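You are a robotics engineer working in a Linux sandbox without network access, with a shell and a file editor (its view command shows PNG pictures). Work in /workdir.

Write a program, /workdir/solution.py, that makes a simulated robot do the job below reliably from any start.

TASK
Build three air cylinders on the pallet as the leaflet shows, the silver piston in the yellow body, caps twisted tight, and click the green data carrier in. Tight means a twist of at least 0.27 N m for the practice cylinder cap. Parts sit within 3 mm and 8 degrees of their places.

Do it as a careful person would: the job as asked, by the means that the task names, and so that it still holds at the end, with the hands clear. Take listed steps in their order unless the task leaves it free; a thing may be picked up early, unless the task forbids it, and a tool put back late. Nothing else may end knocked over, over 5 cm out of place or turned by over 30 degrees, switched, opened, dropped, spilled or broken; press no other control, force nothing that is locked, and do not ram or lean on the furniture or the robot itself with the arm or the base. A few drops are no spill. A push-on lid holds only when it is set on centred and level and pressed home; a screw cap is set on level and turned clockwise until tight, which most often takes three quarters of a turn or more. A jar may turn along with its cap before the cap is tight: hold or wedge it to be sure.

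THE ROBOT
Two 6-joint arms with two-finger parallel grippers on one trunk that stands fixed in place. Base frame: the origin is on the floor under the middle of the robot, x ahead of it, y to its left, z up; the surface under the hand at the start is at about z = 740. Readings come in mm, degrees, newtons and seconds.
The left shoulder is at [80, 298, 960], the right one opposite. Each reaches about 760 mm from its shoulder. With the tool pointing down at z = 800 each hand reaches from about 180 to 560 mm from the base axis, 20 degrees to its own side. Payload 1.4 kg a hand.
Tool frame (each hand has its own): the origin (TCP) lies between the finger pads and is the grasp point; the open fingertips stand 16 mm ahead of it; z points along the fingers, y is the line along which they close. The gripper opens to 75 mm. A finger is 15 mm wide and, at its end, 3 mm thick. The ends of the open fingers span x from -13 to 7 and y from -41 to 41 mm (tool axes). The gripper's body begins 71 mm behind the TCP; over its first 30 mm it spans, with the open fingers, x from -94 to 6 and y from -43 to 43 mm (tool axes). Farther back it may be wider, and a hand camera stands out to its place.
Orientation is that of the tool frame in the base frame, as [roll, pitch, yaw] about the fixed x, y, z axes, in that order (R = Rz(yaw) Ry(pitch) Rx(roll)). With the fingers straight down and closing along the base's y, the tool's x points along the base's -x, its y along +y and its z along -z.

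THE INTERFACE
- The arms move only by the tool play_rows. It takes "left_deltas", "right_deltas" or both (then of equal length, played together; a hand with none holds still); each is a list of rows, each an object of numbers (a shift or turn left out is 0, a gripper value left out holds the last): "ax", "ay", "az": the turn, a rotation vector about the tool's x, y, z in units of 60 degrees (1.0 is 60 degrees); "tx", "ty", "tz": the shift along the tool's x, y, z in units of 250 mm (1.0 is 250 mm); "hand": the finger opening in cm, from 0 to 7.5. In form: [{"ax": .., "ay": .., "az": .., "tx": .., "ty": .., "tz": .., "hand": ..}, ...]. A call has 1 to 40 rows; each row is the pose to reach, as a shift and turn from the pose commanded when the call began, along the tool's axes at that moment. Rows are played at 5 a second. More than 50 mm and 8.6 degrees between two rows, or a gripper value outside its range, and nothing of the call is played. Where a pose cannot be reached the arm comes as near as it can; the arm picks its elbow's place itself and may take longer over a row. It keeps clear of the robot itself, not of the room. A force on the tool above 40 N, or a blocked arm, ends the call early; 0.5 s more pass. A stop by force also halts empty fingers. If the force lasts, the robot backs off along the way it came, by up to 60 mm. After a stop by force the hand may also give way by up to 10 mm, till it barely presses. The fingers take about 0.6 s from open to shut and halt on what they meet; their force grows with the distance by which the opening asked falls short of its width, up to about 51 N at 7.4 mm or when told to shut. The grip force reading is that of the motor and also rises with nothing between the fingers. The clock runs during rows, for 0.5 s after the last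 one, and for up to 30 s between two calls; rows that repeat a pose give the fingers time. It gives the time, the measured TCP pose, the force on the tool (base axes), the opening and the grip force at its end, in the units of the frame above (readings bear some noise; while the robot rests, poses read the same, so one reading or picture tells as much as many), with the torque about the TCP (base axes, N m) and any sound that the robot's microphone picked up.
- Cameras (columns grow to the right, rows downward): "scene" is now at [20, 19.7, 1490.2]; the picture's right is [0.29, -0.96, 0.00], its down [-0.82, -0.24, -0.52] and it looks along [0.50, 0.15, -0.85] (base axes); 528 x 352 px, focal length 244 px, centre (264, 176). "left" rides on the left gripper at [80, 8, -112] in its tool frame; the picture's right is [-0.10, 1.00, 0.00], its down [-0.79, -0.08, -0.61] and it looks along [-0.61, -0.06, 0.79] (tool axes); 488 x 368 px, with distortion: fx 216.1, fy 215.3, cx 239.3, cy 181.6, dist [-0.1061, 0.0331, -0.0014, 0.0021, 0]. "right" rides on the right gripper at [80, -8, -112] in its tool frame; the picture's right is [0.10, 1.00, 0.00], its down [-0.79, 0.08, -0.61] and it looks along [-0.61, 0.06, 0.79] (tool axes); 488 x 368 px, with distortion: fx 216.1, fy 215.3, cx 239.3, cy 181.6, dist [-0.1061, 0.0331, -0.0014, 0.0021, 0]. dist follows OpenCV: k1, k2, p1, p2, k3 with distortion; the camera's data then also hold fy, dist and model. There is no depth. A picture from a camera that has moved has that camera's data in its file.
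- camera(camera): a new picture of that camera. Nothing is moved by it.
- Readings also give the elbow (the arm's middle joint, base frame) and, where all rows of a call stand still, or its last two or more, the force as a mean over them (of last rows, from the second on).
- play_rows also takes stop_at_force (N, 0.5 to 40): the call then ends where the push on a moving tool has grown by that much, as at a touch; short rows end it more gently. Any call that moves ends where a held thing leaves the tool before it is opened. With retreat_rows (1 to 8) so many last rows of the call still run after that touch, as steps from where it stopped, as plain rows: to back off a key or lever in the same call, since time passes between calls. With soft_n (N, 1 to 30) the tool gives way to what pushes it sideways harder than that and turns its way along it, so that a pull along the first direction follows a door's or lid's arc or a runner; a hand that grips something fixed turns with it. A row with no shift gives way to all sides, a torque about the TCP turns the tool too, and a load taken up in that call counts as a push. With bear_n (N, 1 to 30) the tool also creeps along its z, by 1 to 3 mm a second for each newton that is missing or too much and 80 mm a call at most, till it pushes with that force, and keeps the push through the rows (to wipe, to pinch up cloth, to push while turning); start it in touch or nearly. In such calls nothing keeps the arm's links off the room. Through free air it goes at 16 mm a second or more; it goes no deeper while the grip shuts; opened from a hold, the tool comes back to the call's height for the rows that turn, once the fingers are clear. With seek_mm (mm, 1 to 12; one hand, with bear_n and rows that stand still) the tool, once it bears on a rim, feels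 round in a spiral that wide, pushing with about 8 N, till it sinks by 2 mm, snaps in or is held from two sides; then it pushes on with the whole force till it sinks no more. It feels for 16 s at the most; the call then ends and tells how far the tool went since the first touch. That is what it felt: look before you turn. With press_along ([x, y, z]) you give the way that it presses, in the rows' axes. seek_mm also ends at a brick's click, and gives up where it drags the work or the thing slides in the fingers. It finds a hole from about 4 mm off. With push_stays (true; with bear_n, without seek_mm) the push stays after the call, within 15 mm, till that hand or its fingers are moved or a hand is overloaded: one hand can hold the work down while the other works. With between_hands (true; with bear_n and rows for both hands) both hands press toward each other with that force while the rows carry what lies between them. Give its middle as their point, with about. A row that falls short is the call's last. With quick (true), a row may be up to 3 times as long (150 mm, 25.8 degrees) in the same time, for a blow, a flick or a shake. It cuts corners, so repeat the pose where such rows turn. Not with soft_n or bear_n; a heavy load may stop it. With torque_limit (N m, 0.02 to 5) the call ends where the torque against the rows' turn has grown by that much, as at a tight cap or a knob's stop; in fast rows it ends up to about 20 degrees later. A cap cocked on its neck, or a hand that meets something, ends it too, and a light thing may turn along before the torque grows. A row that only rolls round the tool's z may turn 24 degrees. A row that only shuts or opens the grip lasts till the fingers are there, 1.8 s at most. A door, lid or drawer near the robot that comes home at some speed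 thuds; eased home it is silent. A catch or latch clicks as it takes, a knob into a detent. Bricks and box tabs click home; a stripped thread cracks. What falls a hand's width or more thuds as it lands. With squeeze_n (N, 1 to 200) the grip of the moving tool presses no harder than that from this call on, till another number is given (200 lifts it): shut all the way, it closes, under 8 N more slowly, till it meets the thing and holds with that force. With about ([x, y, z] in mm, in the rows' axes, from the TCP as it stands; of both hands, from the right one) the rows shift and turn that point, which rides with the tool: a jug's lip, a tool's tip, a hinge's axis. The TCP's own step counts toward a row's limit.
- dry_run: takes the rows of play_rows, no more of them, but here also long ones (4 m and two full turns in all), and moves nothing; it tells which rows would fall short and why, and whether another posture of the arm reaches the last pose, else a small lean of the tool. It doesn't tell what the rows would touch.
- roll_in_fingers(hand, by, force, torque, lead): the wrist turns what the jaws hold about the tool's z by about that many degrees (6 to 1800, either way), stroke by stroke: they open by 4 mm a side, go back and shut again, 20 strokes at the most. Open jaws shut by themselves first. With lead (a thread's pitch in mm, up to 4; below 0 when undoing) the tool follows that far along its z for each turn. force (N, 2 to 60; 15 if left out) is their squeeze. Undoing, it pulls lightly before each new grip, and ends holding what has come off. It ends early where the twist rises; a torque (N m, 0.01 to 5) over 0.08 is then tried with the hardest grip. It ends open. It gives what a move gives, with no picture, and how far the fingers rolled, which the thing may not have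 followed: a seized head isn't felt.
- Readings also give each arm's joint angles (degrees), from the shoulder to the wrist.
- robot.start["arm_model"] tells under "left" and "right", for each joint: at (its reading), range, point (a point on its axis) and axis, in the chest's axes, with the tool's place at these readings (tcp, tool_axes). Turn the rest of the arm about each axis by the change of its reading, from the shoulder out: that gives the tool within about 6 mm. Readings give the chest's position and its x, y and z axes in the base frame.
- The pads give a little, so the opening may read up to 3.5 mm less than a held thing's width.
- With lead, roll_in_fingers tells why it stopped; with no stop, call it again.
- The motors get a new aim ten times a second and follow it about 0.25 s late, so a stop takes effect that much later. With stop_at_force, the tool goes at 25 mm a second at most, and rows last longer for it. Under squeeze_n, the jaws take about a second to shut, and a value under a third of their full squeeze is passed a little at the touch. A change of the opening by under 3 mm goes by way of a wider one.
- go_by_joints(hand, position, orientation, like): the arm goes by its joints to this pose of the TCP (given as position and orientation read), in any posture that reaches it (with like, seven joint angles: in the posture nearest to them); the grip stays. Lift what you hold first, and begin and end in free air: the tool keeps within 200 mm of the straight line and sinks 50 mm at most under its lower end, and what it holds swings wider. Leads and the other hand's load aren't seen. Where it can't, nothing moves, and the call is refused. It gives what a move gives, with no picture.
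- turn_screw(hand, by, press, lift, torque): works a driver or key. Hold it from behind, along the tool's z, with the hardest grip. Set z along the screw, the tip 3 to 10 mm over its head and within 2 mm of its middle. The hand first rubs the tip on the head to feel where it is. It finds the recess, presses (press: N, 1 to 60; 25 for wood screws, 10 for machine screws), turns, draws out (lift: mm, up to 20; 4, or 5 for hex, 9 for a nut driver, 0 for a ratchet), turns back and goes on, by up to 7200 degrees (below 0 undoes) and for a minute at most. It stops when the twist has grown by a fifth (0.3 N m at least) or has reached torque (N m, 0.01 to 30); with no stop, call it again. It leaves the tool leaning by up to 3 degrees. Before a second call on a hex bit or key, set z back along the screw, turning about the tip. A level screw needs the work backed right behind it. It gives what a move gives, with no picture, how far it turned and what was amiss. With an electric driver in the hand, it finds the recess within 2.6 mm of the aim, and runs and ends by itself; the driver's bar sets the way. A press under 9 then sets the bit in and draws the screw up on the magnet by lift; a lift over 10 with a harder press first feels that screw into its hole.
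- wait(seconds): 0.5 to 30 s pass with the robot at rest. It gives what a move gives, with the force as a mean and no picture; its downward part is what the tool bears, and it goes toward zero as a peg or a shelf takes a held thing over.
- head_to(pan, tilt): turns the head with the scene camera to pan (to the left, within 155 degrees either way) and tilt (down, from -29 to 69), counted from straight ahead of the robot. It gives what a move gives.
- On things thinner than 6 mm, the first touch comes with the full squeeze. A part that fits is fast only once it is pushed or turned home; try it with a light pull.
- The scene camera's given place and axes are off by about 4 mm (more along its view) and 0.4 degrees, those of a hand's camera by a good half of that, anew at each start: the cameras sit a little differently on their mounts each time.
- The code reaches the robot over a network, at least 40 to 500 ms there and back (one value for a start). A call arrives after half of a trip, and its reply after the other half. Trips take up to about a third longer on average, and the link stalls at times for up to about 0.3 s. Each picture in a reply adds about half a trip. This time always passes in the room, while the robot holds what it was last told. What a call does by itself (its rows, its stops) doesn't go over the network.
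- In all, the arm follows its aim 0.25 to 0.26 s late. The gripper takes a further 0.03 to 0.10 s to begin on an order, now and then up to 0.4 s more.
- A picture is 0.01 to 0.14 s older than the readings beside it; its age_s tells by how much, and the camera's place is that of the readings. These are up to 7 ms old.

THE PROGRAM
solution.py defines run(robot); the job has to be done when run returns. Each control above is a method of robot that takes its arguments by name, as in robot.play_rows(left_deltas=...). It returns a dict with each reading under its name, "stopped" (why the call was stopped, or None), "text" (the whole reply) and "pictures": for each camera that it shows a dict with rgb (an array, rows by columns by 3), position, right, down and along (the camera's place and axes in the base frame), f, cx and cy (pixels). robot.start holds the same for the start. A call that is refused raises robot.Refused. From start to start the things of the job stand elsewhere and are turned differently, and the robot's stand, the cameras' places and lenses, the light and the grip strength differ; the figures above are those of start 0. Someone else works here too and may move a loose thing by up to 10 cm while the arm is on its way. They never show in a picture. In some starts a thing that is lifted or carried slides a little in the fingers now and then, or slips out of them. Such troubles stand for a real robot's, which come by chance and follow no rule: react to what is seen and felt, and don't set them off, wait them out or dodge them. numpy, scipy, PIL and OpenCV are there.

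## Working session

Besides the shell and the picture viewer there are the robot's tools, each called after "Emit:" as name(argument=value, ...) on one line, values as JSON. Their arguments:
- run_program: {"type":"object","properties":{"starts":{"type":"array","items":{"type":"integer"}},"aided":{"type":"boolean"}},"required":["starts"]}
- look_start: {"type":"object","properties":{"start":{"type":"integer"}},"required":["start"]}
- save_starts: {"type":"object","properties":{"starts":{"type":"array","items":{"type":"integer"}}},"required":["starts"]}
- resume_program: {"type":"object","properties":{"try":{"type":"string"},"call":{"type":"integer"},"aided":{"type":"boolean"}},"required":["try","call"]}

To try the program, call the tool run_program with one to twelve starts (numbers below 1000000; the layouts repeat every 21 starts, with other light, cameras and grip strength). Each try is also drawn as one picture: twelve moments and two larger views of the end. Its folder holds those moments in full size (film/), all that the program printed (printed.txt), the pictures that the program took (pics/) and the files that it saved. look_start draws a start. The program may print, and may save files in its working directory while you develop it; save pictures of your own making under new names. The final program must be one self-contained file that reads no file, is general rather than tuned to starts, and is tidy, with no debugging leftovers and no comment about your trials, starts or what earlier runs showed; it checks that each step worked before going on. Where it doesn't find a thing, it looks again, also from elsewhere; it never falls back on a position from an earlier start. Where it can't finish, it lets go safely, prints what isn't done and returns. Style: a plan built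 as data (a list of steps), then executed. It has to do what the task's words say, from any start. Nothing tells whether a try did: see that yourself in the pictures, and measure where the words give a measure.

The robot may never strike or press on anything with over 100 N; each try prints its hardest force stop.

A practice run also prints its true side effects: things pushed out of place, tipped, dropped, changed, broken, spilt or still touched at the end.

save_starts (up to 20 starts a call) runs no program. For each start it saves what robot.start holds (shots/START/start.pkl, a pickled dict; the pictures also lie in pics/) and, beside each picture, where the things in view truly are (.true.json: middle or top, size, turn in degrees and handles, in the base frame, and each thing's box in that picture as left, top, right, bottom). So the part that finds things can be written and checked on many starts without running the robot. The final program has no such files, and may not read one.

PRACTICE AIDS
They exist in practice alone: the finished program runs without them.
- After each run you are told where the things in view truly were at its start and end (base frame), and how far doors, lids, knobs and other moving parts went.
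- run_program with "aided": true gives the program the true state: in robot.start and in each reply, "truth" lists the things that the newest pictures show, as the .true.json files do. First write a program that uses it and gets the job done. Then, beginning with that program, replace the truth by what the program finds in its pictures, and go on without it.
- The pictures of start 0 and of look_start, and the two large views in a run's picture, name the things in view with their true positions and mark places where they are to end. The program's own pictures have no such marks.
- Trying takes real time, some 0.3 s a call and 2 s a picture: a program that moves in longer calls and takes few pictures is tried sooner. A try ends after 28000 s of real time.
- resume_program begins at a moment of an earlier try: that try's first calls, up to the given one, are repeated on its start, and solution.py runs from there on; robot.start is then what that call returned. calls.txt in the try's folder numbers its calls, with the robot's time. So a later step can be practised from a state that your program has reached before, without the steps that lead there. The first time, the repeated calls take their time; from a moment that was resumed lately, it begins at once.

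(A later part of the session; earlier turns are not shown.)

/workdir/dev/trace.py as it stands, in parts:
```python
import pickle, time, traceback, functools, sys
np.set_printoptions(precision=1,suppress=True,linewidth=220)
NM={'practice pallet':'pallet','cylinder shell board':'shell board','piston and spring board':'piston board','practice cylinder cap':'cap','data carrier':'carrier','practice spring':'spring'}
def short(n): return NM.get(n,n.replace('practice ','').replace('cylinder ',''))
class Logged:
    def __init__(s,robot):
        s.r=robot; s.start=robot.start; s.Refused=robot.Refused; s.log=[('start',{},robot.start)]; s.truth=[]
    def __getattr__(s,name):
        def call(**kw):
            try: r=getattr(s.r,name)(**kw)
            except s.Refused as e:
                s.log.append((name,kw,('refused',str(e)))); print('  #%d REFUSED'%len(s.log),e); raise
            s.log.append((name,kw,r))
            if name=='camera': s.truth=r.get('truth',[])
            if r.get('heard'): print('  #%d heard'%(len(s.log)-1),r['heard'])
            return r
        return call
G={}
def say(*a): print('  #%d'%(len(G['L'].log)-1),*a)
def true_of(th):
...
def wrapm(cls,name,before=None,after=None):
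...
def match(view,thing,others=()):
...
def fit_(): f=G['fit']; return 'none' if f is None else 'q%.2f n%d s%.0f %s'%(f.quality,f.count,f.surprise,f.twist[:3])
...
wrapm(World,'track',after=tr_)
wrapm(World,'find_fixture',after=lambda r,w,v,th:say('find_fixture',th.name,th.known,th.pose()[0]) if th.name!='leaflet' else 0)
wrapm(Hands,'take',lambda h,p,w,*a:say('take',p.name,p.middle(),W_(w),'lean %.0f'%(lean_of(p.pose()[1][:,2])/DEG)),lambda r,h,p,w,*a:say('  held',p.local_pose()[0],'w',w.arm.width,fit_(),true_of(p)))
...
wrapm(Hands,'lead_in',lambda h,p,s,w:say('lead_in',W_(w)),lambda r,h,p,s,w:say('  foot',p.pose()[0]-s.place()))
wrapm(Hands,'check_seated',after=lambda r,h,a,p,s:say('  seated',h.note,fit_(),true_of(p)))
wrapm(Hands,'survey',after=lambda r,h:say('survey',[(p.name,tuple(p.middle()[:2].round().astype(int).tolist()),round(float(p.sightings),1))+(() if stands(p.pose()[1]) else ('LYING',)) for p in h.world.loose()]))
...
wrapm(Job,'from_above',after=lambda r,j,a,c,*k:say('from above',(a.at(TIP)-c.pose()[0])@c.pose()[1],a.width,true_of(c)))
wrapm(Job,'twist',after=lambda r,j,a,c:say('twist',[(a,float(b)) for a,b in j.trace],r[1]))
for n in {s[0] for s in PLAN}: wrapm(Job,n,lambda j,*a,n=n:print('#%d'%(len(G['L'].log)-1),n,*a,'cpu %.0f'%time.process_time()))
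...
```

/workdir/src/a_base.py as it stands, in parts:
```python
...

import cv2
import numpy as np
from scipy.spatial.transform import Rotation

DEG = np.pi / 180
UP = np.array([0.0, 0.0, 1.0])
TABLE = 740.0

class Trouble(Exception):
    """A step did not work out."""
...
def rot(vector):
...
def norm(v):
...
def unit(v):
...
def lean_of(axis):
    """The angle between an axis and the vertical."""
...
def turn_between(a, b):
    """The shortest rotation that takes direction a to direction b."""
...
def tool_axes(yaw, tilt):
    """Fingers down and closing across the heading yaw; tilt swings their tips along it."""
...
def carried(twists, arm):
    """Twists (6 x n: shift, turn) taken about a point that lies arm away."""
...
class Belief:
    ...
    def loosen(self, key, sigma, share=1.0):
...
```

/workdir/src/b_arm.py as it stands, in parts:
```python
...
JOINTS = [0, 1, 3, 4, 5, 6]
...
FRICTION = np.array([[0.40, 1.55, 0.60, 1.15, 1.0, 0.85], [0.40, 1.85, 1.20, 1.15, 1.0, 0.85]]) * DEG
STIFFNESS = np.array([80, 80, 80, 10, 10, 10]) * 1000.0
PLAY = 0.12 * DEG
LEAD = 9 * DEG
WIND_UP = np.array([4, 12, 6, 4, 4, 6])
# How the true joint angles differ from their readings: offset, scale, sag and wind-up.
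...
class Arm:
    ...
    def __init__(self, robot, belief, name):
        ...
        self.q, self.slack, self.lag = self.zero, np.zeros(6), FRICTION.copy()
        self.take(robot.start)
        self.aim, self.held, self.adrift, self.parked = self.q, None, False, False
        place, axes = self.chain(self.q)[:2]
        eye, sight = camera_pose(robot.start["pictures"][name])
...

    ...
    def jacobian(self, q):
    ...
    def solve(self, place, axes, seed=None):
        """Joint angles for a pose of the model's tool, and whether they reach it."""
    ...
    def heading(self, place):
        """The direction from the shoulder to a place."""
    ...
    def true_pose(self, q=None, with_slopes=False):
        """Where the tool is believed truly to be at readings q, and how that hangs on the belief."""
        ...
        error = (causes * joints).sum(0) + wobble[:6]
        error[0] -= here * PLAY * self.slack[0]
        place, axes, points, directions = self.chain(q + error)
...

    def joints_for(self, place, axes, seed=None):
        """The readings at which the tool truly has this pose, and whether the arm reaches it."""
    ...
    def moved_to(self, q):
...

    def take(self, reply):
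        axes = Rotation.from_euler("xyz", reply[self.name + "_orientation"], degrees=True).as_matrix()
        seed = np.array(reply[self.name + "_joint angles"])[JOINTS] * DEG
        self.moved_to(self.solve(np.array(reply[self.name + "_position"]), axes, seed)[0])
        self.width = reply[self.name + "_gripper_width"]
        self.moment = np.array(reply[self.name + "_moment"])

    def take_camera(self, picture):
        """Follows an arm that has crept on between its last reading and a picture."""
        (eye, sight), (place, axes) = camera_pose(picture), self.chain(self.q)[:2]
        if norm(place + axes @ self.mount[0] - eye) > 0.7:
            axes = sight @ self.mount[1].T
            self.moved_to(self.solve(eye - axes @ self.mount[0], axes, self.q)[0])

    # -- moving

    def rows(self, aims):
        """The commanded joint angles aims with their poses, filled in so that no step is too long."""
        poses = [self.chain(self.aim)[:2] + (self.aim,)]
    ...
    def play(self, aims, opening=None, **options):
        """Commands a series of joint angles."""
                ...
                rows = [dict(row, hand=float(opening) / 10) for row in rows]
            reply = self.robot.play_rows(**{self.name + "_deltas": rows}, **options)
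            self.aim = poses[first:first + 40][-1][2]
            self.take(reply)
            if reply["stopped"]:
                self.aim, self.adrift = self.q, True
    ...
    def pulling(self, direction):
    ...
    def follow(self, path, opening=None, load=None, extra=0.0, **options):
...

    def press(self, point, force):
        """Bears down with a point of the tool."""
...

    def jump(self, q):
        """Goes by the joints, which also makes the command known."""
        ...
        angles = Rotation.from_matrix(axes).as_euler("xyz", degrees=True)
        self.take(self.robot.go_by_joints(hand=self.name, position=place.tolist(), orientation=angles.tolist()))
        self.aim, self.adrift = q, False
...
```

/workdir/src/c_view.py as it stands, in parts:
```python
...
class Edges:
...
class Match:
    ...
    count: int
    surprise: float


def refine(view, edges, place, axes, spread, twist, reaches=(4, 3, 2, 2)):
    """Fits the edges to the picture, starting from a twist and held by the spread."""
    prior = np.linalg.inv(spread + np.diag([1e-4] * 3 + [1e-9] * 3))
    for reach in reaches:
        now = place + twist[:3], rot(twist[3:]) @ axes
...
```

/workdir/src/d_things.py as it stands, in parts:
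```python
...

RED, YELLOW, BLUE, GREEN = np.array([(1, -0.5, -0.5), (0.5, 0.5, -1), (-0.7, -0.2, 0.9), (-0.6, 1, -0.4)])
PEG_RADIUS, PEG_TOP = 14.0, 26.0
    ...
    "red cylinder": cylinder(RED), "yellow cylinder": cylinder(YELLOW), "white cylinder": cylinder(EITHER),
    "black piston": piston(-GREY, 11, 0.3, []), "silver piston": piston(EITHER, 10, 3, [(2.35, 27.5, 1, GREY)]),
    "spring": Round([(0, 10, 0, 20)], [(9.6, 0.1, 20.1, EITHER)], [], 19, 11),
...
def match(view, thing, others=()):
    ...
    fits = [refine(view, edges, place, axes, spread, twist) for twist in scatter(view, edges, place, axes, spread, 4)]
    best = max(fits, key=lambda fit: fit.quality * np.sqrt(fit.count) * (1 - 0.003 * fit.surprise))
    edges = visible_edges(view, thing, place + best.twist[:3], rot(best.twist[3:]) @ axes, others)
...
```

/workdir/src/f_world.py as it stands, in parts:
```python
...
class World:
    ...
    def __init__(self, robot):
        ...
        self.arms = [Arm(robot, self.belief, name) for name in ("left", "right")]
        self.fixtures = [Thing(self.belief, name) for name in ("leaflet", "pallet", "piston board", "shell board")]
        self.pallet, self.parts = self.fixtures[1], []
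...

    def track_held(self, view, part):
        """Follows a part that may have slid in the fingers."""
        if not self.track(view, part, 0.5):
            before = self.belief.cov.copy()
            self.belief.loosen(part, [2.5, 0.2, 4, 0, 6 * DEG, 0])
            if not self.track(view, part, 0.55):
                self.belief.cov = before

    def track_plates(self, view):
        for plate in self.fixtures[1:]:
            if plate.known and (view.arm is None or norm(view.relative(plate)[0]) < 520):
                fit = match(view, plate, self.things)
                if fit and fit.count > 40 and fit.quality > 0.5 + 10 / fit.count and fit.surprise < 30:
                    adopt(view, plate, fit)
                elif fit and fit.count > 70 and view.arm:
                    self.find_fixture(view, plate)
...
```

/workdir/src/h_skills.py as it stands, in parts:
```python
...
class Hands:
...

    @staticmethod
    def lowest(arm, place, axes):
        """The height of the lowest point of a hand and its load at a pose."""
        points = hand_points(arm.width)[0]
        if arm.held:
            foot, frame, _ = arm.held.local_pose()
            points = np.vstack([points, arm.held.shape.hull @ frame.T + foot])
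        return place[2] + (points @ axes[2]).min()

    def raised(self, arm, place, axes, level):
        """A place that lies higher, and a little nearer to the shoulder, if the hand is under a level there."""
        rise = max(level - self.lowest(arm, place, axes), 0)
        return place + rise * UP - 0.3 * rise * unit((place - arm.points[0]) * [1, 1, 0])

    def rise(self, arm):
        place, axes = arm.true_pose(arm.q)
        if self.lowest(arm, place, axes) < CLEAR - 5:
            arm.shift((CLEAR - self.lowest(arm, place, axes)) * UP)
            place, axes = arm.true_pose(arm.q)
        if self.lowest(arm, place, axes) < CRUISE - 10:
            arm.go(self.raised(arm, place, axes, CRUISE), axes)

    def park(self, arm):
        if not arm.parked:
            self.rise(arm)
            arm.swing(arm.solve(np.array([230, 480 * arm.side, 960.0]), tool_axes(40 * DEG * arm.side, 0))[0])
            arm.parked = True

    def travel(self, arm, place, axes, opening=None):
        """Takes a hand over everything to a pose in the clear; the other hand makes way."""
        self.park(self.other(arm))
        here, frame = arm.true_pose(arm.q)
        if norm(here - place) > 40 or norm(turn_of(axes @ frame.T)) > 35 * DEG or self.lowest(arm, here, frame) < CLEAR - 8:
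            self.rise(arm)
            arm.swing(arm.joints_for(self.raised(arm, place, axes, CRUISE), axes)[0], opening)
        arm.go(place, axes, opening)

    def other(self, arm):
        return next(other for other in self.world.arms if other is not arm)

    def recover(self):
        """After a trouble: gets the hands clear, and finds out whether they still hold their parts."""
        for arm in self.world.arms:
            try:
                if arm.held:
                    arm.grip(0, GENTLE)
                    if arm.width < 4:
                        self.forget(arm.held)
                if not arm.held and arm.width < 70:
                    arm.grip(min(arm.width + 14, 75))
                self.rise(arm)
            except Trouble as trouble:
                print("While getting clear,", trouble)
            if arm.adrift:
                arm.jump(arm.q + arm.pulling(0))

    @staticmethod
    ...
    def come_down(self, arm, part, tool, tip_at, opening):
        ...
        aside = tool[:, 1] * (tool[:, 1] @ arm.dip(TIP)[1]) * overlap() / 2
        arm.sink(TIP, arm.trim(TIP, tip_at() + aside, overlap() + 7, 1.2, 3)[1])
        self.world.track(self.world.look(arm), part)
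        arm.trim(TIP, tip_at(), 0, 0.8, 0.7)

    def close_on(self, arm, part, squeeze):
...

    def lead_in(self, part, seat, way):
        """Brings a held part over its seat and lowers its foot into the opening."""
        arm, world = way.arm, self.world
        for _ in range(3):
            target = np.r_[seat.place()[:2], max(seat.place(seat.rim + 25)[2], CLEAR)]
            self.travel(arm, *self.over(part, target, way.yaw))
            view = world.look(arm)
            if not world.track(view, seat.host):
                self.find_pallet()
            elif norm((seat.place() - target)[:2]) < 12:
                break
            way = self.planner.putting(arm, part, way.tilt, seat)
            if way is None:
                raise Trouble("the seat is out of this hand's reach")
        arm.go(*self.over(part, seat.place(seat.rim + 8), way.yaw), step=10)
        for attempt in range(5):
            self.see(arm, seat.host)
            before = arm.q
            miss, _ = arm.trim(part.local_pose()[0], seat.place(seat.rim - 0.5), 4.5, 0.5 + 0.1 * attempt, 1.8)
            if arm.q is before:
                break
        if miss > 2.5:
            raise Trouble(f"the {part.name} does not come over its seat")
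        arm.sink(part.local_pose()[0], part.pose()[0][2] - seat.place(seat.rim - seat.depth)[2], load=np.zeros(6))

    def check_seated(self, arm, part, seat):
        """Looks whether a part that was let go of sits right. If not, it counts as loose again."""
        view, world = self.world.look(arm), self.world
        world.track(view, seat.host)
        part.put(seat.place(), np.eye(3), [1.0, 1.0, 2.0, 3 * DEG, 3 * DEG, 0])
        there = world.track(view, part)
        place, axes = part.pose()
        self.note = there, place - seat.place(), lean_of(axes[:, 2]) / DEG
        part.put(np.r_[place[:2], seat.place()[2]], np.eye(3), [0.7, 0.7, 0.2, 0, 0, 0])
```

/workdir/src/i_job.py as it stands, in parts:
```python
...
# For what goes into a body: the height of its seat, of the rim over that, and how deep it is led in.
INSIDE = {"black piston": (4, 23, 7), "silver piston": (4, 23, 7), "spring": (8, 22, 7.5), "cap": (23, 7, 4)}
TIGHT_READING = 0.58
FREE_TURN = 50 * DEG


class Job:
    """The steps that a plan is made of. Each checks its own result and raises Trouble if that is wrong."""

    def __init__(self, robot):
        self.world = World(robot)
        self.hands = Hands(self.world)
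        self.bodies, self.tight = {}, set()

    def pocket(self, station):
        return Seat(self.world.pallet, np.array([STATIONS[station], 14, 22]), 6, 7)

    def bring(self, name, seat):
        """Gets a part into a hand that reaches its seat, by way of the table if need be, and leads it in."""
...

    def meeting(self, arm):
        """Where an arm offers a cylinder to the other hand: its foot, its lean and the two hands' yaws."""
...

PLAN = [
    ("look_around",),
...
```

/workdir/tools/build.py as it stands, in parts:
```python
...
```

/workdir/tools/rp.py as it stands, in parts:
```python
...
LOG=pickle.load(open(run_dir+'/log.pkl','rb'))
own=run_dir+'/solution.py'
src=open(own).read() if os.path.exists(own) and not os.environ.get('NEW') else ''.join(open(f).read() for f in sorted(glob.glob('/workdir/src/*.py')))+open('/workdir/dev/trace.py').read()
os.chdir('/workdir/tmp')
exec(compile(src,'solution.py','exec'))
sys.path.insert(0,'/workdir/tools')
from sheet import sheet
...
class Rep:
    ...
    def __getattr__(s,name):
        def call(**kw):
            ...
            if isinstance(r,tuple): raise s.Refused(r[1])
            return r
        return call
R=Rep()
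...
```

View /workdir/tmp/a.png

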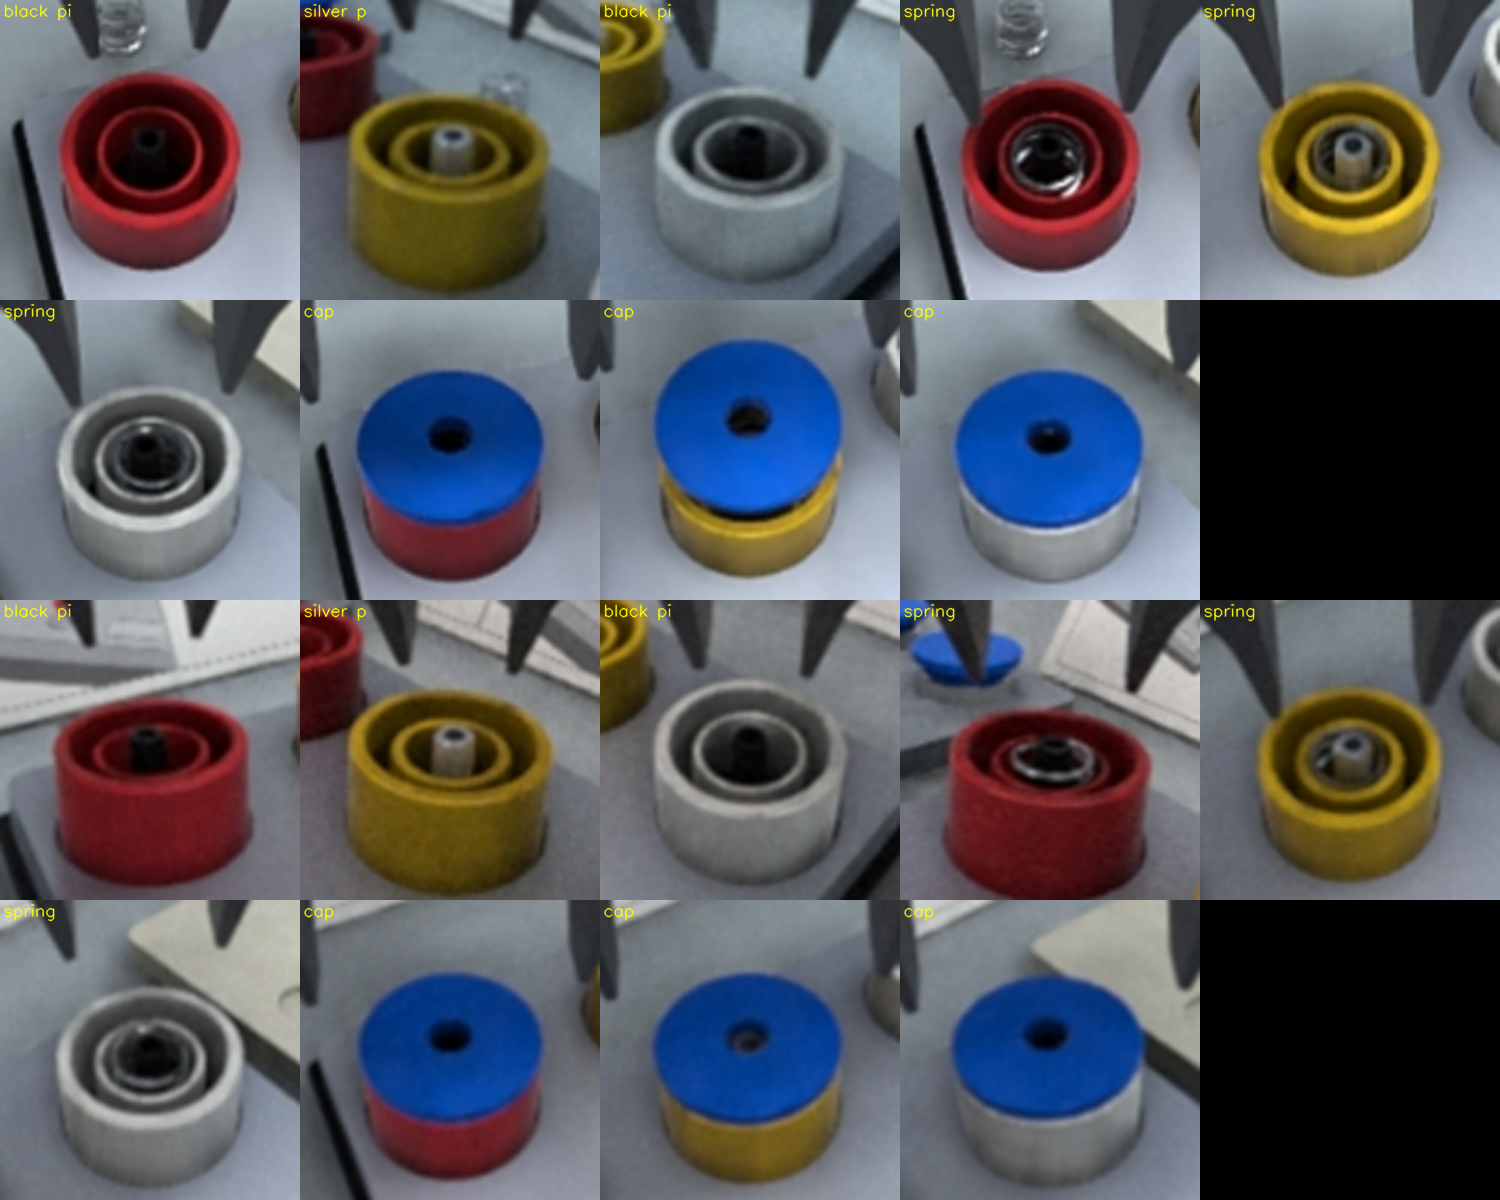

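```bash
cd /workdir; cat > tools/ed.py <<'EOF'
class Ed:
    def __init__(s,name):
        import glob; s.p=glob.glob('/workdir/src/'+name+'*')[0] if '/' not in name else name; s.s=open(s.p).read()
    def rep(s,a,b,n=1):
        assert s.s.count(a)>=1,('missing',a); assert n==0 or s.s.count(a)==n,('count',s.s.count(a),a); s.s=s.s.replace(a,b); return s
    def between(s,a,b,new):
        i=s.s.index(a); j=s.s.index(b,i+1) if b else len(s.s); s.s=s.s[:i]+new+s.s[j:]; return s
    def save(s): open(s.p,'w').write(s.s)
EOF
cat > tmp/ed1.py <<'EOF'
import sys; sys.path.insert(0,'/workdir/tools')
from ed import Ed
e=Ed('b_')
e.rep('''WIND_UP =''','''FINE, RUN_UP = [1, 3, 4], np.array([0, 0.8, 0, 1.5, 1.5, 0]) * DEG
WIND_UP =''')
e.rep('''        self.take(robot.start)
        self.aim, self.held, self.adrift, self.parked = self.q, None, False, False
''','''        self.overrun, self.reading, self.partner = np.full(6, 0.12 * DEG), None, None
        self.take(robot.start)
        self.aim, self.held, self.adrift, self.parked = self.q, None, False, False
''')
e.rep("error[0] -= here * PLAY * self.slack[0]","error[0] -= PLAY * self.slack[0]")
e.between("    def take(self, reply):","    def take_camera",'''    def take(self, reply):
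        reading = [list(reply[self.name + key]) for key in ("_position", "_orientation", "_joint angles")]
        if reading != self.reading:
            axes = Rotation.from_euler("xyz", reading[1], degrees=True).as_matrix()
            self.moved_to(self.solve(np.array(reading[0]), axes, np.array(reading[2])[JOINTS] * DEG)[0])
        self.reading, self.width = reading, reply[self.name + "_gripper_width"]
        self.moment = np.array(reply[self.name + "_moment"])

    def call(self, control, **arguments):
        try:
            reply = getattr(self.robot, control)(**arguments)
        except self.robot.Refused as refusal:
            raise Trouble(f"the {self.name} arm refuses: {refusal}") from refusal
        self.take(reply)
        self.partner.take(reply)
        return reply

''')
e.rep('''            reply = self.robot.play_rows(**{self.name + "_deltas": rows}, **options)
            self.aim = poses[first:first + 40][-1][2]
            self.take(reply)
''','''            reply = self.call("play_rows", **{self.name + "_deltas": rows}, **options)
            self.aim = poses[first:first + 40][-1][2]
''')
e.between("    def press(self","    def jump",'''    def slopes_at(self, point):
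        """How a point of the tool shifts with each joint."""
        _, axes, slopes = self.jacobian(self.q)
        return carried(slopes, axes @ point)[:3]

    def at(self, point):
        place, axes = self.true_pose(self.q)
        return place + axes @ point

    def press(self, point, force):
        """Bears down with a point of the tool."""
        rise = self.slopes_at(point)[2]
        lead = np.clip(self.pulling(np.sign(-rise)) * (abs(rise) > 30) - force * rise / STIFFNESS, -LEAD, LEAD)
        return self.play([self.q + lead] * 3)

    def dip(self, point):
        """The step of the shoulder alone that lowers a point of the tool by 1 mm, and the point's shift."""
        slope = self.slopes_at(point)[:, 1]
        return -np.eye(6)[1] / slope[2], -slope / slope[2]

    def sink(self, point, depth, pace=3.0, **options):
        """Lowers a point of the tool by a short way, slowly, along the shoulder's arc."""
        step, count = self.dip(point)[0] * depth, int(abs(depth) / pace) + 1
        return self.follow([self.q + step * share for share in np.arange(1, count + 1) / count], **options)

    def nudge(self, step, way):
        """Moves joints by small steps. They stick and slip, so each takes a run-up and arrives going its way."""
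        goal, way = self.q + step, way * (step != 0)
        rest, lead = goal + self.pulling(0), way * FRICTION.mean(0)
        self.play([rest - lead - way * RUN_UP] + [rest + lead - way * self.overrun] * 2)
        self.overrun = np.clip(self.overrun + 0.4 * way * (self.q - goal), -0.6 * DEG, 0.8 * DEG)

    def trim(self, point, target, above=0.0, across=0.5, height=1.5):
        """Brings a point of the tool to where sinking by above takes it to a target close by, with the shoulder
        and the wrist. Returns how far it would then miss the target sideways."""
        for attempt in range(13):
            slopes, step = self.slopes_at(point), -above * self.dip(point)[0]
            step[FINE] += np.linalg.solve(slopes[:, FINE], target - self.at(point))
            misses = abs(step) * norm(slopes.T)
            off = misses > np.where(np.arange(6) == 1, height, across) * (1 + attempt / 12)
            if attempt == 12 or not off.any():
                return norm(misses[3:])
            self.nudge(step * off, np.where(slopes[2] > 40, -1, 1))

''')
e.rep('''self.take(self.robot.go_by_joints(hand=self.name, position=place.tolist(), orientation=angles.tolist()))''','''self.call("go_by_joints", hand=self.name, position=place.tolist(), orientation=angles.tolist())''')
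e.save()

e=Ed('d_')
e.rep("RED, YELLOW, BLUE, GREEN = np.array([(1, -0.5, -0.5), (0.5, 0.5, -1), (-0.7, -0.2, 0.9), (-0.6, 1, -0.4)])",
      "RED, YELLOW, BLUE, GREEN, BLACK = np.array([(1, -0.5, -0.5), (0.5, 0.5, -1), (-0.7, -0.2, 0.9), (-0.6, 1, -0.4), (-1, 0, 0)])")
e.rep("piston(-GREY,","piston(BLACK,")
e.save()

e=Ed('f_')
e.rep('''        self.fixtures = [Thing''','''        self.arms[0].partner, self.arms[1].partner = self.arms[::-1]
        self.fixtures = [Thing''')
e.between("    def track_held","    def track_plates",'''    def track_held(self, view, part):
        """Follows a part that may have slid in the fingers."""
        firm = match(view, part, self.things)
        if firm is None or firm.quality < 0.6 or firm.surprise > 12:
            before = self.belief.cov.copy()
            self.belief.loosen(part, [2.5, 0.2, 4, 0, 6 * DEG, 0])
            slid = match(view, part, self.things)
            if slid and slid.quality > 0.6 and (firm is None or firm.surprise > 12 or slid.evidence > 1.3 * firm.evidence):
                adopt(view, part, slid)
                return
            self.belief.cov = before
        if firm and firm.quality > 0.5 and firm.surprise < 25:
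            adopt(view, part, firm)

''')
e.rep("elif fit and fit.count > 70 and view.arm:","elif fit and fit.count > 70 and view.arm and view.arm.partner.parked:")
e.save()

e=Ed('c_')
e.rep('''    surprise: float

''','''    surprise: float

    @property
    def evidence(self):
        return self.quality * np.sqrt(self.count) * (1 - 0.003 * self.surprise)

''')
e.save()
e=Ed('d_'); e.rep("key=lambda fit: fit.quality * np.sqrt(fit.count) * (1 - 0.003 * fit.surprise))","key=lambda fit: fit.evidence)"); e.save()

e=Ed('h_')
e.rep("self.park(self.other(arm))","self.park(arm.partner)")
e.between("    def other(self","    @staticmethod\n    def forget",'''    def recover(self):
        """After a trouble: gets the hands clear, and finds out whether they still hold their parts."""
        for arm in sorted(self.world.arms, key=lambda arm: arm.held is not None):
            try:
                if arm.held and arm.width < 4:
                    self.forget(arm.held)
                if not arm.held and not arm.parked:
                    arm.grip(min(arm.width + 14, 75))
                    arm.shift(-35 * arm.true_pose()[1][:, 2])
                self.rise(arm)
                if arm.adrift:
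                    arm.jump(arm.q + arm.pulling(0))
            except Trouble as trouble:
                print("While getting clear,", trouble)

''')
e.rep('''        arm.sink(TIP, arm.trim(TIP, tip_at() + aside, overlap() + 7, 1.2, 3)[1])
        self.world.track(self.world.look(arm), part)
        arm.trim(TIP, tip_at(), 0, 0.8, 0.7)
''','''        arm.trim(TIP, tip_at() + aside, overlap() + 7, 1.5, 4)
        arm.sink(TIP, (arm.at(TIP) - tip_at())[2])
        self.world.track(self.world.look(arm), part)
        arm.trim(TIP, tip_at(), 0, 1.2, 1.2)
''')
e.between("    def lead_in","",'''    def lead_in(self, part, seat, way):
        """Brings a held part over its seat and lowers its foot into the opening, or on to its rim."""
        arm, world = way.arm, self.world
        for _ in range(3):
            target = seat.place(seat.rim + 40)
            self.travel(arm, *self.over(part, target, way.yaw))
            view = world.look(arm)
            if not world.track(view, seat.host):
                self.find_pallet()
            elif norm((seat.place() - target)[:2]) < 12:
                break
            way = self.planner.putting(arm, part, way.tilt, seat)
            if way is None:
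                raise Trouble("the seat is out of this hand's reach")
        arm.go(*self.over(part, seat.place(seat.rim + 8), way.yaw), step=10)
        for attempt in range(4):
            self.see(arm, seat.host)
            before = arm.q
            miss = arm.trim(part.local_pose()[0], seat.place(seat.rim), 5, 0.4 + 0.15 * attempt, 2.2)
            if arm.q is before:
                break
        if miss > 1.5:
            raise Trouble(f"the {part.name} does not come over its seat")
        arm.sink(part.local_pose()[0], part.pose()[0][2] - seat.place(seat.rim - seat.depth)[2], load=np.zeros(6))

    def check_seated(self, arm, part, seat):
        """Looks whether a part that was let go of sits right. If not, it counts as loose again."""
        def supposing(place, sigma):
            part.put(place, np.eye(3), sigma)
            return match(view, part, world.things)

        view, world = self.world.look(arm), self.world
        world.track(view, seat.host)
        low = supposing(seat.place(), [0.6, 0.6, 0.4, 0.7 * DEG, 0.7 * DEG, 0])
        high = supposing(seat.place(0.7 * seat.rim), [2, 2, 0.25 * seat.rim + 1, 5 * DEG, 5 * DEG, 0])
        self.note = [None if f is None else (round(float(f.quality), 2), int(f.count), round(f.surprise)) for f in (low, high)]
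        if high and high.quality > 0.55 and (low is None or low.surprise > 20 or high.evidence > 1.15 * low.evidence):
            adopt(view, part, high)
            place, axes = part.pose()
            self.note.append((place - seat.place(), lean_of(axes[:, 2]) / DEG))
            if (place - seat.place())[2] > 2 or lean_of(axes[:, 2]) > 4 * DEG:
                part.sightings = 2.0
                raise Trouble(f"the {part.name} rests on the rim")
        part.put(seat.place(), np.eye(3), [0.6, 0.6, 0.2, 0, 0, 0])
        world.track(view, part)
''')
e.save()

e=Ed('i_')
e.rep('''"spring": (8, 22, 7.5)''','''"spring": (8, 23, 11)''')
e.rep('''FREE_TURN = 50 * DEG
''','''FREE_TURN = 50 * DEG
# The helping hand comes from a little below the cylinder's foot, which keeps its fingers out of the other's way.
HELPER_TILT = 110 * DEG


@dataclass
class Tightening:
    """How far the tightening of a cap has got: which arm turns it, the tilt at which that arm carries the
    cylinder, the height at which its fingertips take the cap, and how far the cap has turned freely."""
    arm: Arm = None
    tilt: float = 0.0
    height: float = 31.5
    free: float = 0.0
    done: bool = False
''')
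e.rep("self.bodies, self.tight = {}, set()","self.bodies, self.tightenings = {}, {station: Tightening() for station in STATIONS}")
e.between("    def meeting","PLAN = [",'''    @staticmethod
    def meeting(arm):
        """Where an arm offers a cylinder to the other hand: its foot, its lean and the two hands' yaws."""
        helper, place = arm.partner, np.array([370, 60 * arm.side, 880.0])
        own, others = (unit((place - one.points[0]) * [1, 1, 0]) for one in (arm, helper))
        lean = turn_between(UP, unit(UP + 0.67 * others - 0.19 * own))
        return place, lean, helper.heading(place) - 90 * DEG * arm.side, helper.heading(place)

    def sight_between_hands(self, arm, cylinder):
        """Looks at the cylinder that the other hand holds."""
        self.world.belief.loosen(cylinder, [0.7] * 3 + [0.5 * DEG] * 3)
        self.hands.see(arm, cylinder)

    def hand_over(self, arm, cylinder):
        """The other hand takes hold of a cylinder's body from the side, and this one lets go."""
        hands, helper = self.hands, arm.partner
        place, lean, yaw, helper_yaw = self.meeting(arm)
        origin, axes = hands.over(cylinder, np.zeros(3), yaw)
        hands.travel(arm, place + lean @ origin, lean @ axes)
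        self.world.look(arm)

        def beside(back):
            foot, frame = cylinder.pose()
            tool = turn_between(lean[:, 2], frame[:, 2]) @ lean @ tool_axes(helper_yaw, HELPER_TILT)
            return foot + 10 * frame[:, 2] + (6 - back) * tool[:, 2] - tool @ TIP, tool
        helper.swing(helper.joints_for(*beside(70))[0], 75)
        for back in (35, 0):
            hands.see(helper, cylinder)
            helper.go(*beside(back), step=8)
        self.world.track(self.world.look(helper), cylinder)
        origin, tool = beside(0)
        helper.trim(TIP, origin + tool @ TIP, 0, 1.5, 2.5)
        hands.close_on(helper, cylinder, FIRM)
        self.release_above(arm, cylinder, 28)

    @staticmethod
    def release_above(arm, cylinder, rise):
        arm.follow([arm.q])
        arm.grip(62)
        arm.shift(cylinder.pose()[1][:, 2] * rise)

    def from_above(self, arm, cylinder, height, yaw, tilt):
        """Puts the open fingers round the cylinder that the other hand holds, with their tips at a height on it."""
        def tool():
            lean = self.meeting(arm)[1]
            return turn_between(lean[:, 2], cylinder.pose()[1][:, 2]) @ lean @ tool_axes(yaw, tilt)

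        def tip_at(level):
            return tip_for(replace(cylinder.shape, hold=level), np.zeros(3), np.eye(3), cylinder.pose()[1].T @ tool()) \\
                @ cylinder.pose()[1].T + cylinder.pose()[0]
        arm.go(tip_at(46) - tool() @ TIP, tool(), 62)
        self.sight_between_hands(arm, cylinder)
        arm.go(tip_at(height) - tool() @ TIP, tool(), step=5)
        for _ in range(3):
            self.sight_between_hands(arm, cylinder)
            before = arm.q
            arm.trim(TIP, tip_at(height), 0, 1.5, 0.7 if height > 25 else 2)
            if arm.q is before:
                break

    def twist(self, arm, cylinder):
        """Turns the gripped cap clockwise. Returns how far it went freely, and whether it then stopped hard."""
        (place, axes), (origin, tool), free, angle = cylinder.pose(), arm.true_pose(arm.q), 0.0, 0.0
        for goal in np.r_[15, 35, 55:125:8] * DEG:
            path = [arm.q]
            for angle in np.linspace(angle, goal, int((goal - angle) / (8.1 * DEG)) + 2)[1:]:
                turn = rot(-axes[:, 2] * angle)
                path.append(arm.joints_for(place + turn @ (origin - place), turn @ tool, path[-1])[0])
            arm.follow(path[1:], load=np.r_[-3 * axes[:, 2], 0, 0, 0])
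            torque = arm.moment @ axes[:, 2]
            self.trace.append((round(angle / DEG), round(torque, 2), arm.width))
            if arm.width < 42:
                break
            if torque > TIGHT_READING:
                return free, True
            free = angle if torque < 0.35 else free
        return free, False

    def turn_cap(self, cylinder, state):
        """Turns the cap till it stops. A stop with no free turn before it means that the fingers have the body too."""
        arm = state.arm
        for _ in range(5):
            self.from_above(arm, cylinder, state.height, self.meeting(arm)[2] + 55 * DEG, 0)
            arm.grip(39, FIRM)
            self.trace = []
            free, hard = self.twist(arm, cylinder) if arm.width > 44 else (0.0, False)
            state.free += free
            state.done = hard and state.free >= FREE_TURN
            self.release_above(arm, cylinder, 15)
            if state.done:
                return
            state.height += 0.8 if hard else -0.7
        raise Trouble("the cap does not come tight")

    def tighten(self, station):
        hands, cylinder, seat, state = self.hands, self.bodies[station], self.pocket(station), self.tightenings[station]
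        if cylinder.holder is None and not state.done:
            way = hands.planner.toward(cylinder, seat)
            hands.hover(cylinder, way)
            if not self.world.track(self.world.look(way.arm), cylinder):
                hands.find_pallet()
                raise Trouble("the cylinder is not where it was")
            hands.take(cylinder, way, FIRM)
            state.arm, state.tilt = way.arm, way.tilt
        arm, helper = state.arm, state.arm.partner
        if not state.done:
            if cylinder.holder is arm:
                self.hand_over(arm, cylinder)
            self.turn_cap(cylinder, state)
        if cylinder.holder is helper:
            self.from_above(arm, cylinder, cylinder.shape.hold, self.meeting(arm)[2], state.tilt)
            hands.close_on(arm, cylinder, FIRM)
            helper.grip(75)
            helper.shift(-helper.true_pose()[1][:, 2] * 65, step=15)
        self.insert(cylinder.name, seat).seat = seat.spot


''')
e.save()

e=Ed('/workdir/dev/trace.py')
e.between("class Logged","G={}",'''class Logged:
    def __init__(s,robot,save=False):
        s.r=robot; s.start=robot.start; s.Refused=robot.Refused; s.log=[('start',{},robot.start)]; s.truth=[]; s.save=save
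    def __getattr__(s,name):
        def call(**kw):
            try: r=getattr(s.r,name)(**kw)
            except s.Refused as e:
                s.log.append((name,kw,('refused',str(e)))); print('  #%d REFUSED'%len(s.log),e); raise
            s.log.append((name,kw,dict(r,text='',pictures={k:dict(p,rgb=None) for k,p in r.get('pictures',{}).items()})))
            if name=='camera': s.truth=r.get('truth',[])
            if r.get('heard'): print('  #%d heard'%(len(s.log)-1),r['heard'])
            return r
        return call
''')
e.rep("say('twist',[(a,float(b)) for a,b in j.trace],r[1])","say('twist',' '.join('%d:%.2f'%t[:2] for t in j.trace),'w',j.trace[-1][2],r[1])")
e.rep("wrapm(Hands,'check_seated',after=lambda r,h,a,p,s:say('  seated',h.note,fit_(),true_of(p)))","""_cs=Hands.check_seated
def cs(h,a,p,s):
    try: _cs(h,a,p,s)
    finally: say('  seated',h.note,true_of(p))
Hands.check_seated=cs
def th_(r,w,v,p):
    d=p.local_pose()[0]-G['before']
    if norm(d)>1.5: say('  SLID',p.name,d,fit_(),true_of(p))
wrapm(World,'track_held',lambda w,v,p:G.update(before=p.local_pose()[0]),th_)""")
e.rep("wrapm(World,'find_fixture',after=lambda r,w,v,th:say('find_fixture',th.name,th.known,th.pose()[0]) if th.name!='leaflet' else 0)",
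      "wrapm(World,'find_fixture',lambda w,v,th:G.update(was=th.pose()[0]),lambda r,w,v,th:say('find_fixture',th.name,th.known,th.pose()[0]) if th.name!='leaflet' and norm(th.pose()[0]-G['was'])>5 else 0)")
e.rep("np.set_printoptions(precision=1,","np.set_printoptions(legacy='1.25',precision=1,")
e.save()
e=Ed('/workdir/tools/rp.py')
e.rep("own=run_dir","""import cv2
_P=sorted(glob.glob(run_dir+'/pics/*.png'),key=lambda f:int(os.path.basename(f).split('_')[0]))[3:]
PIC=dict(zip([i for i,l in enumerate(LOG) if l[0]=='camera'],_P))
def picture(i):
    n=LOG[i][1]['camera']; p=LOG[i][2]['pictures'][n]; assert n in PIC[i]
    return dict(p,rgb=cv2.imread(PIC[i])[...,::-1].copy()) if p['rgb'] is None else p
own=run_dir""")
e.rep("            return r\n","            return dict(r,pictures={kw['camera']:picture(s.i)}) if name=='camera' else r\n")
e.save()
EOF
python tmp/ed1.py && cat > dev/short.py <<'EOF'
PLAN=[("look_around",),("set_body","red"),("put_inside","cap","red"),("tighten","red"),("click_carrier",)]
EOF
python - <<'EOF'
import pickle,glob,cv2,numpy as np
L=pickle.load(open('/workdir/runs/027_start63/log.pkl','rb'))
P=sorted(glob.glob('/workdir/runs/027_start63/pics/*.png'))[3:]
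C=[r['pictures'][k['camera']]['rgb'] for n,k,r in L if n=='camera']
print(len(P),len(C),[abs(cv2.imread(p)[...,::-1].astype(int)-c).max() for p,c in zip(P[:5],C)],np.__version__)
EOF
python tools/build.py trace short
```

```text
36 36 [np.int64(0), np.int64(0), np.int64(0), np.int64(0), np.int64(0)] 2.3.5
```

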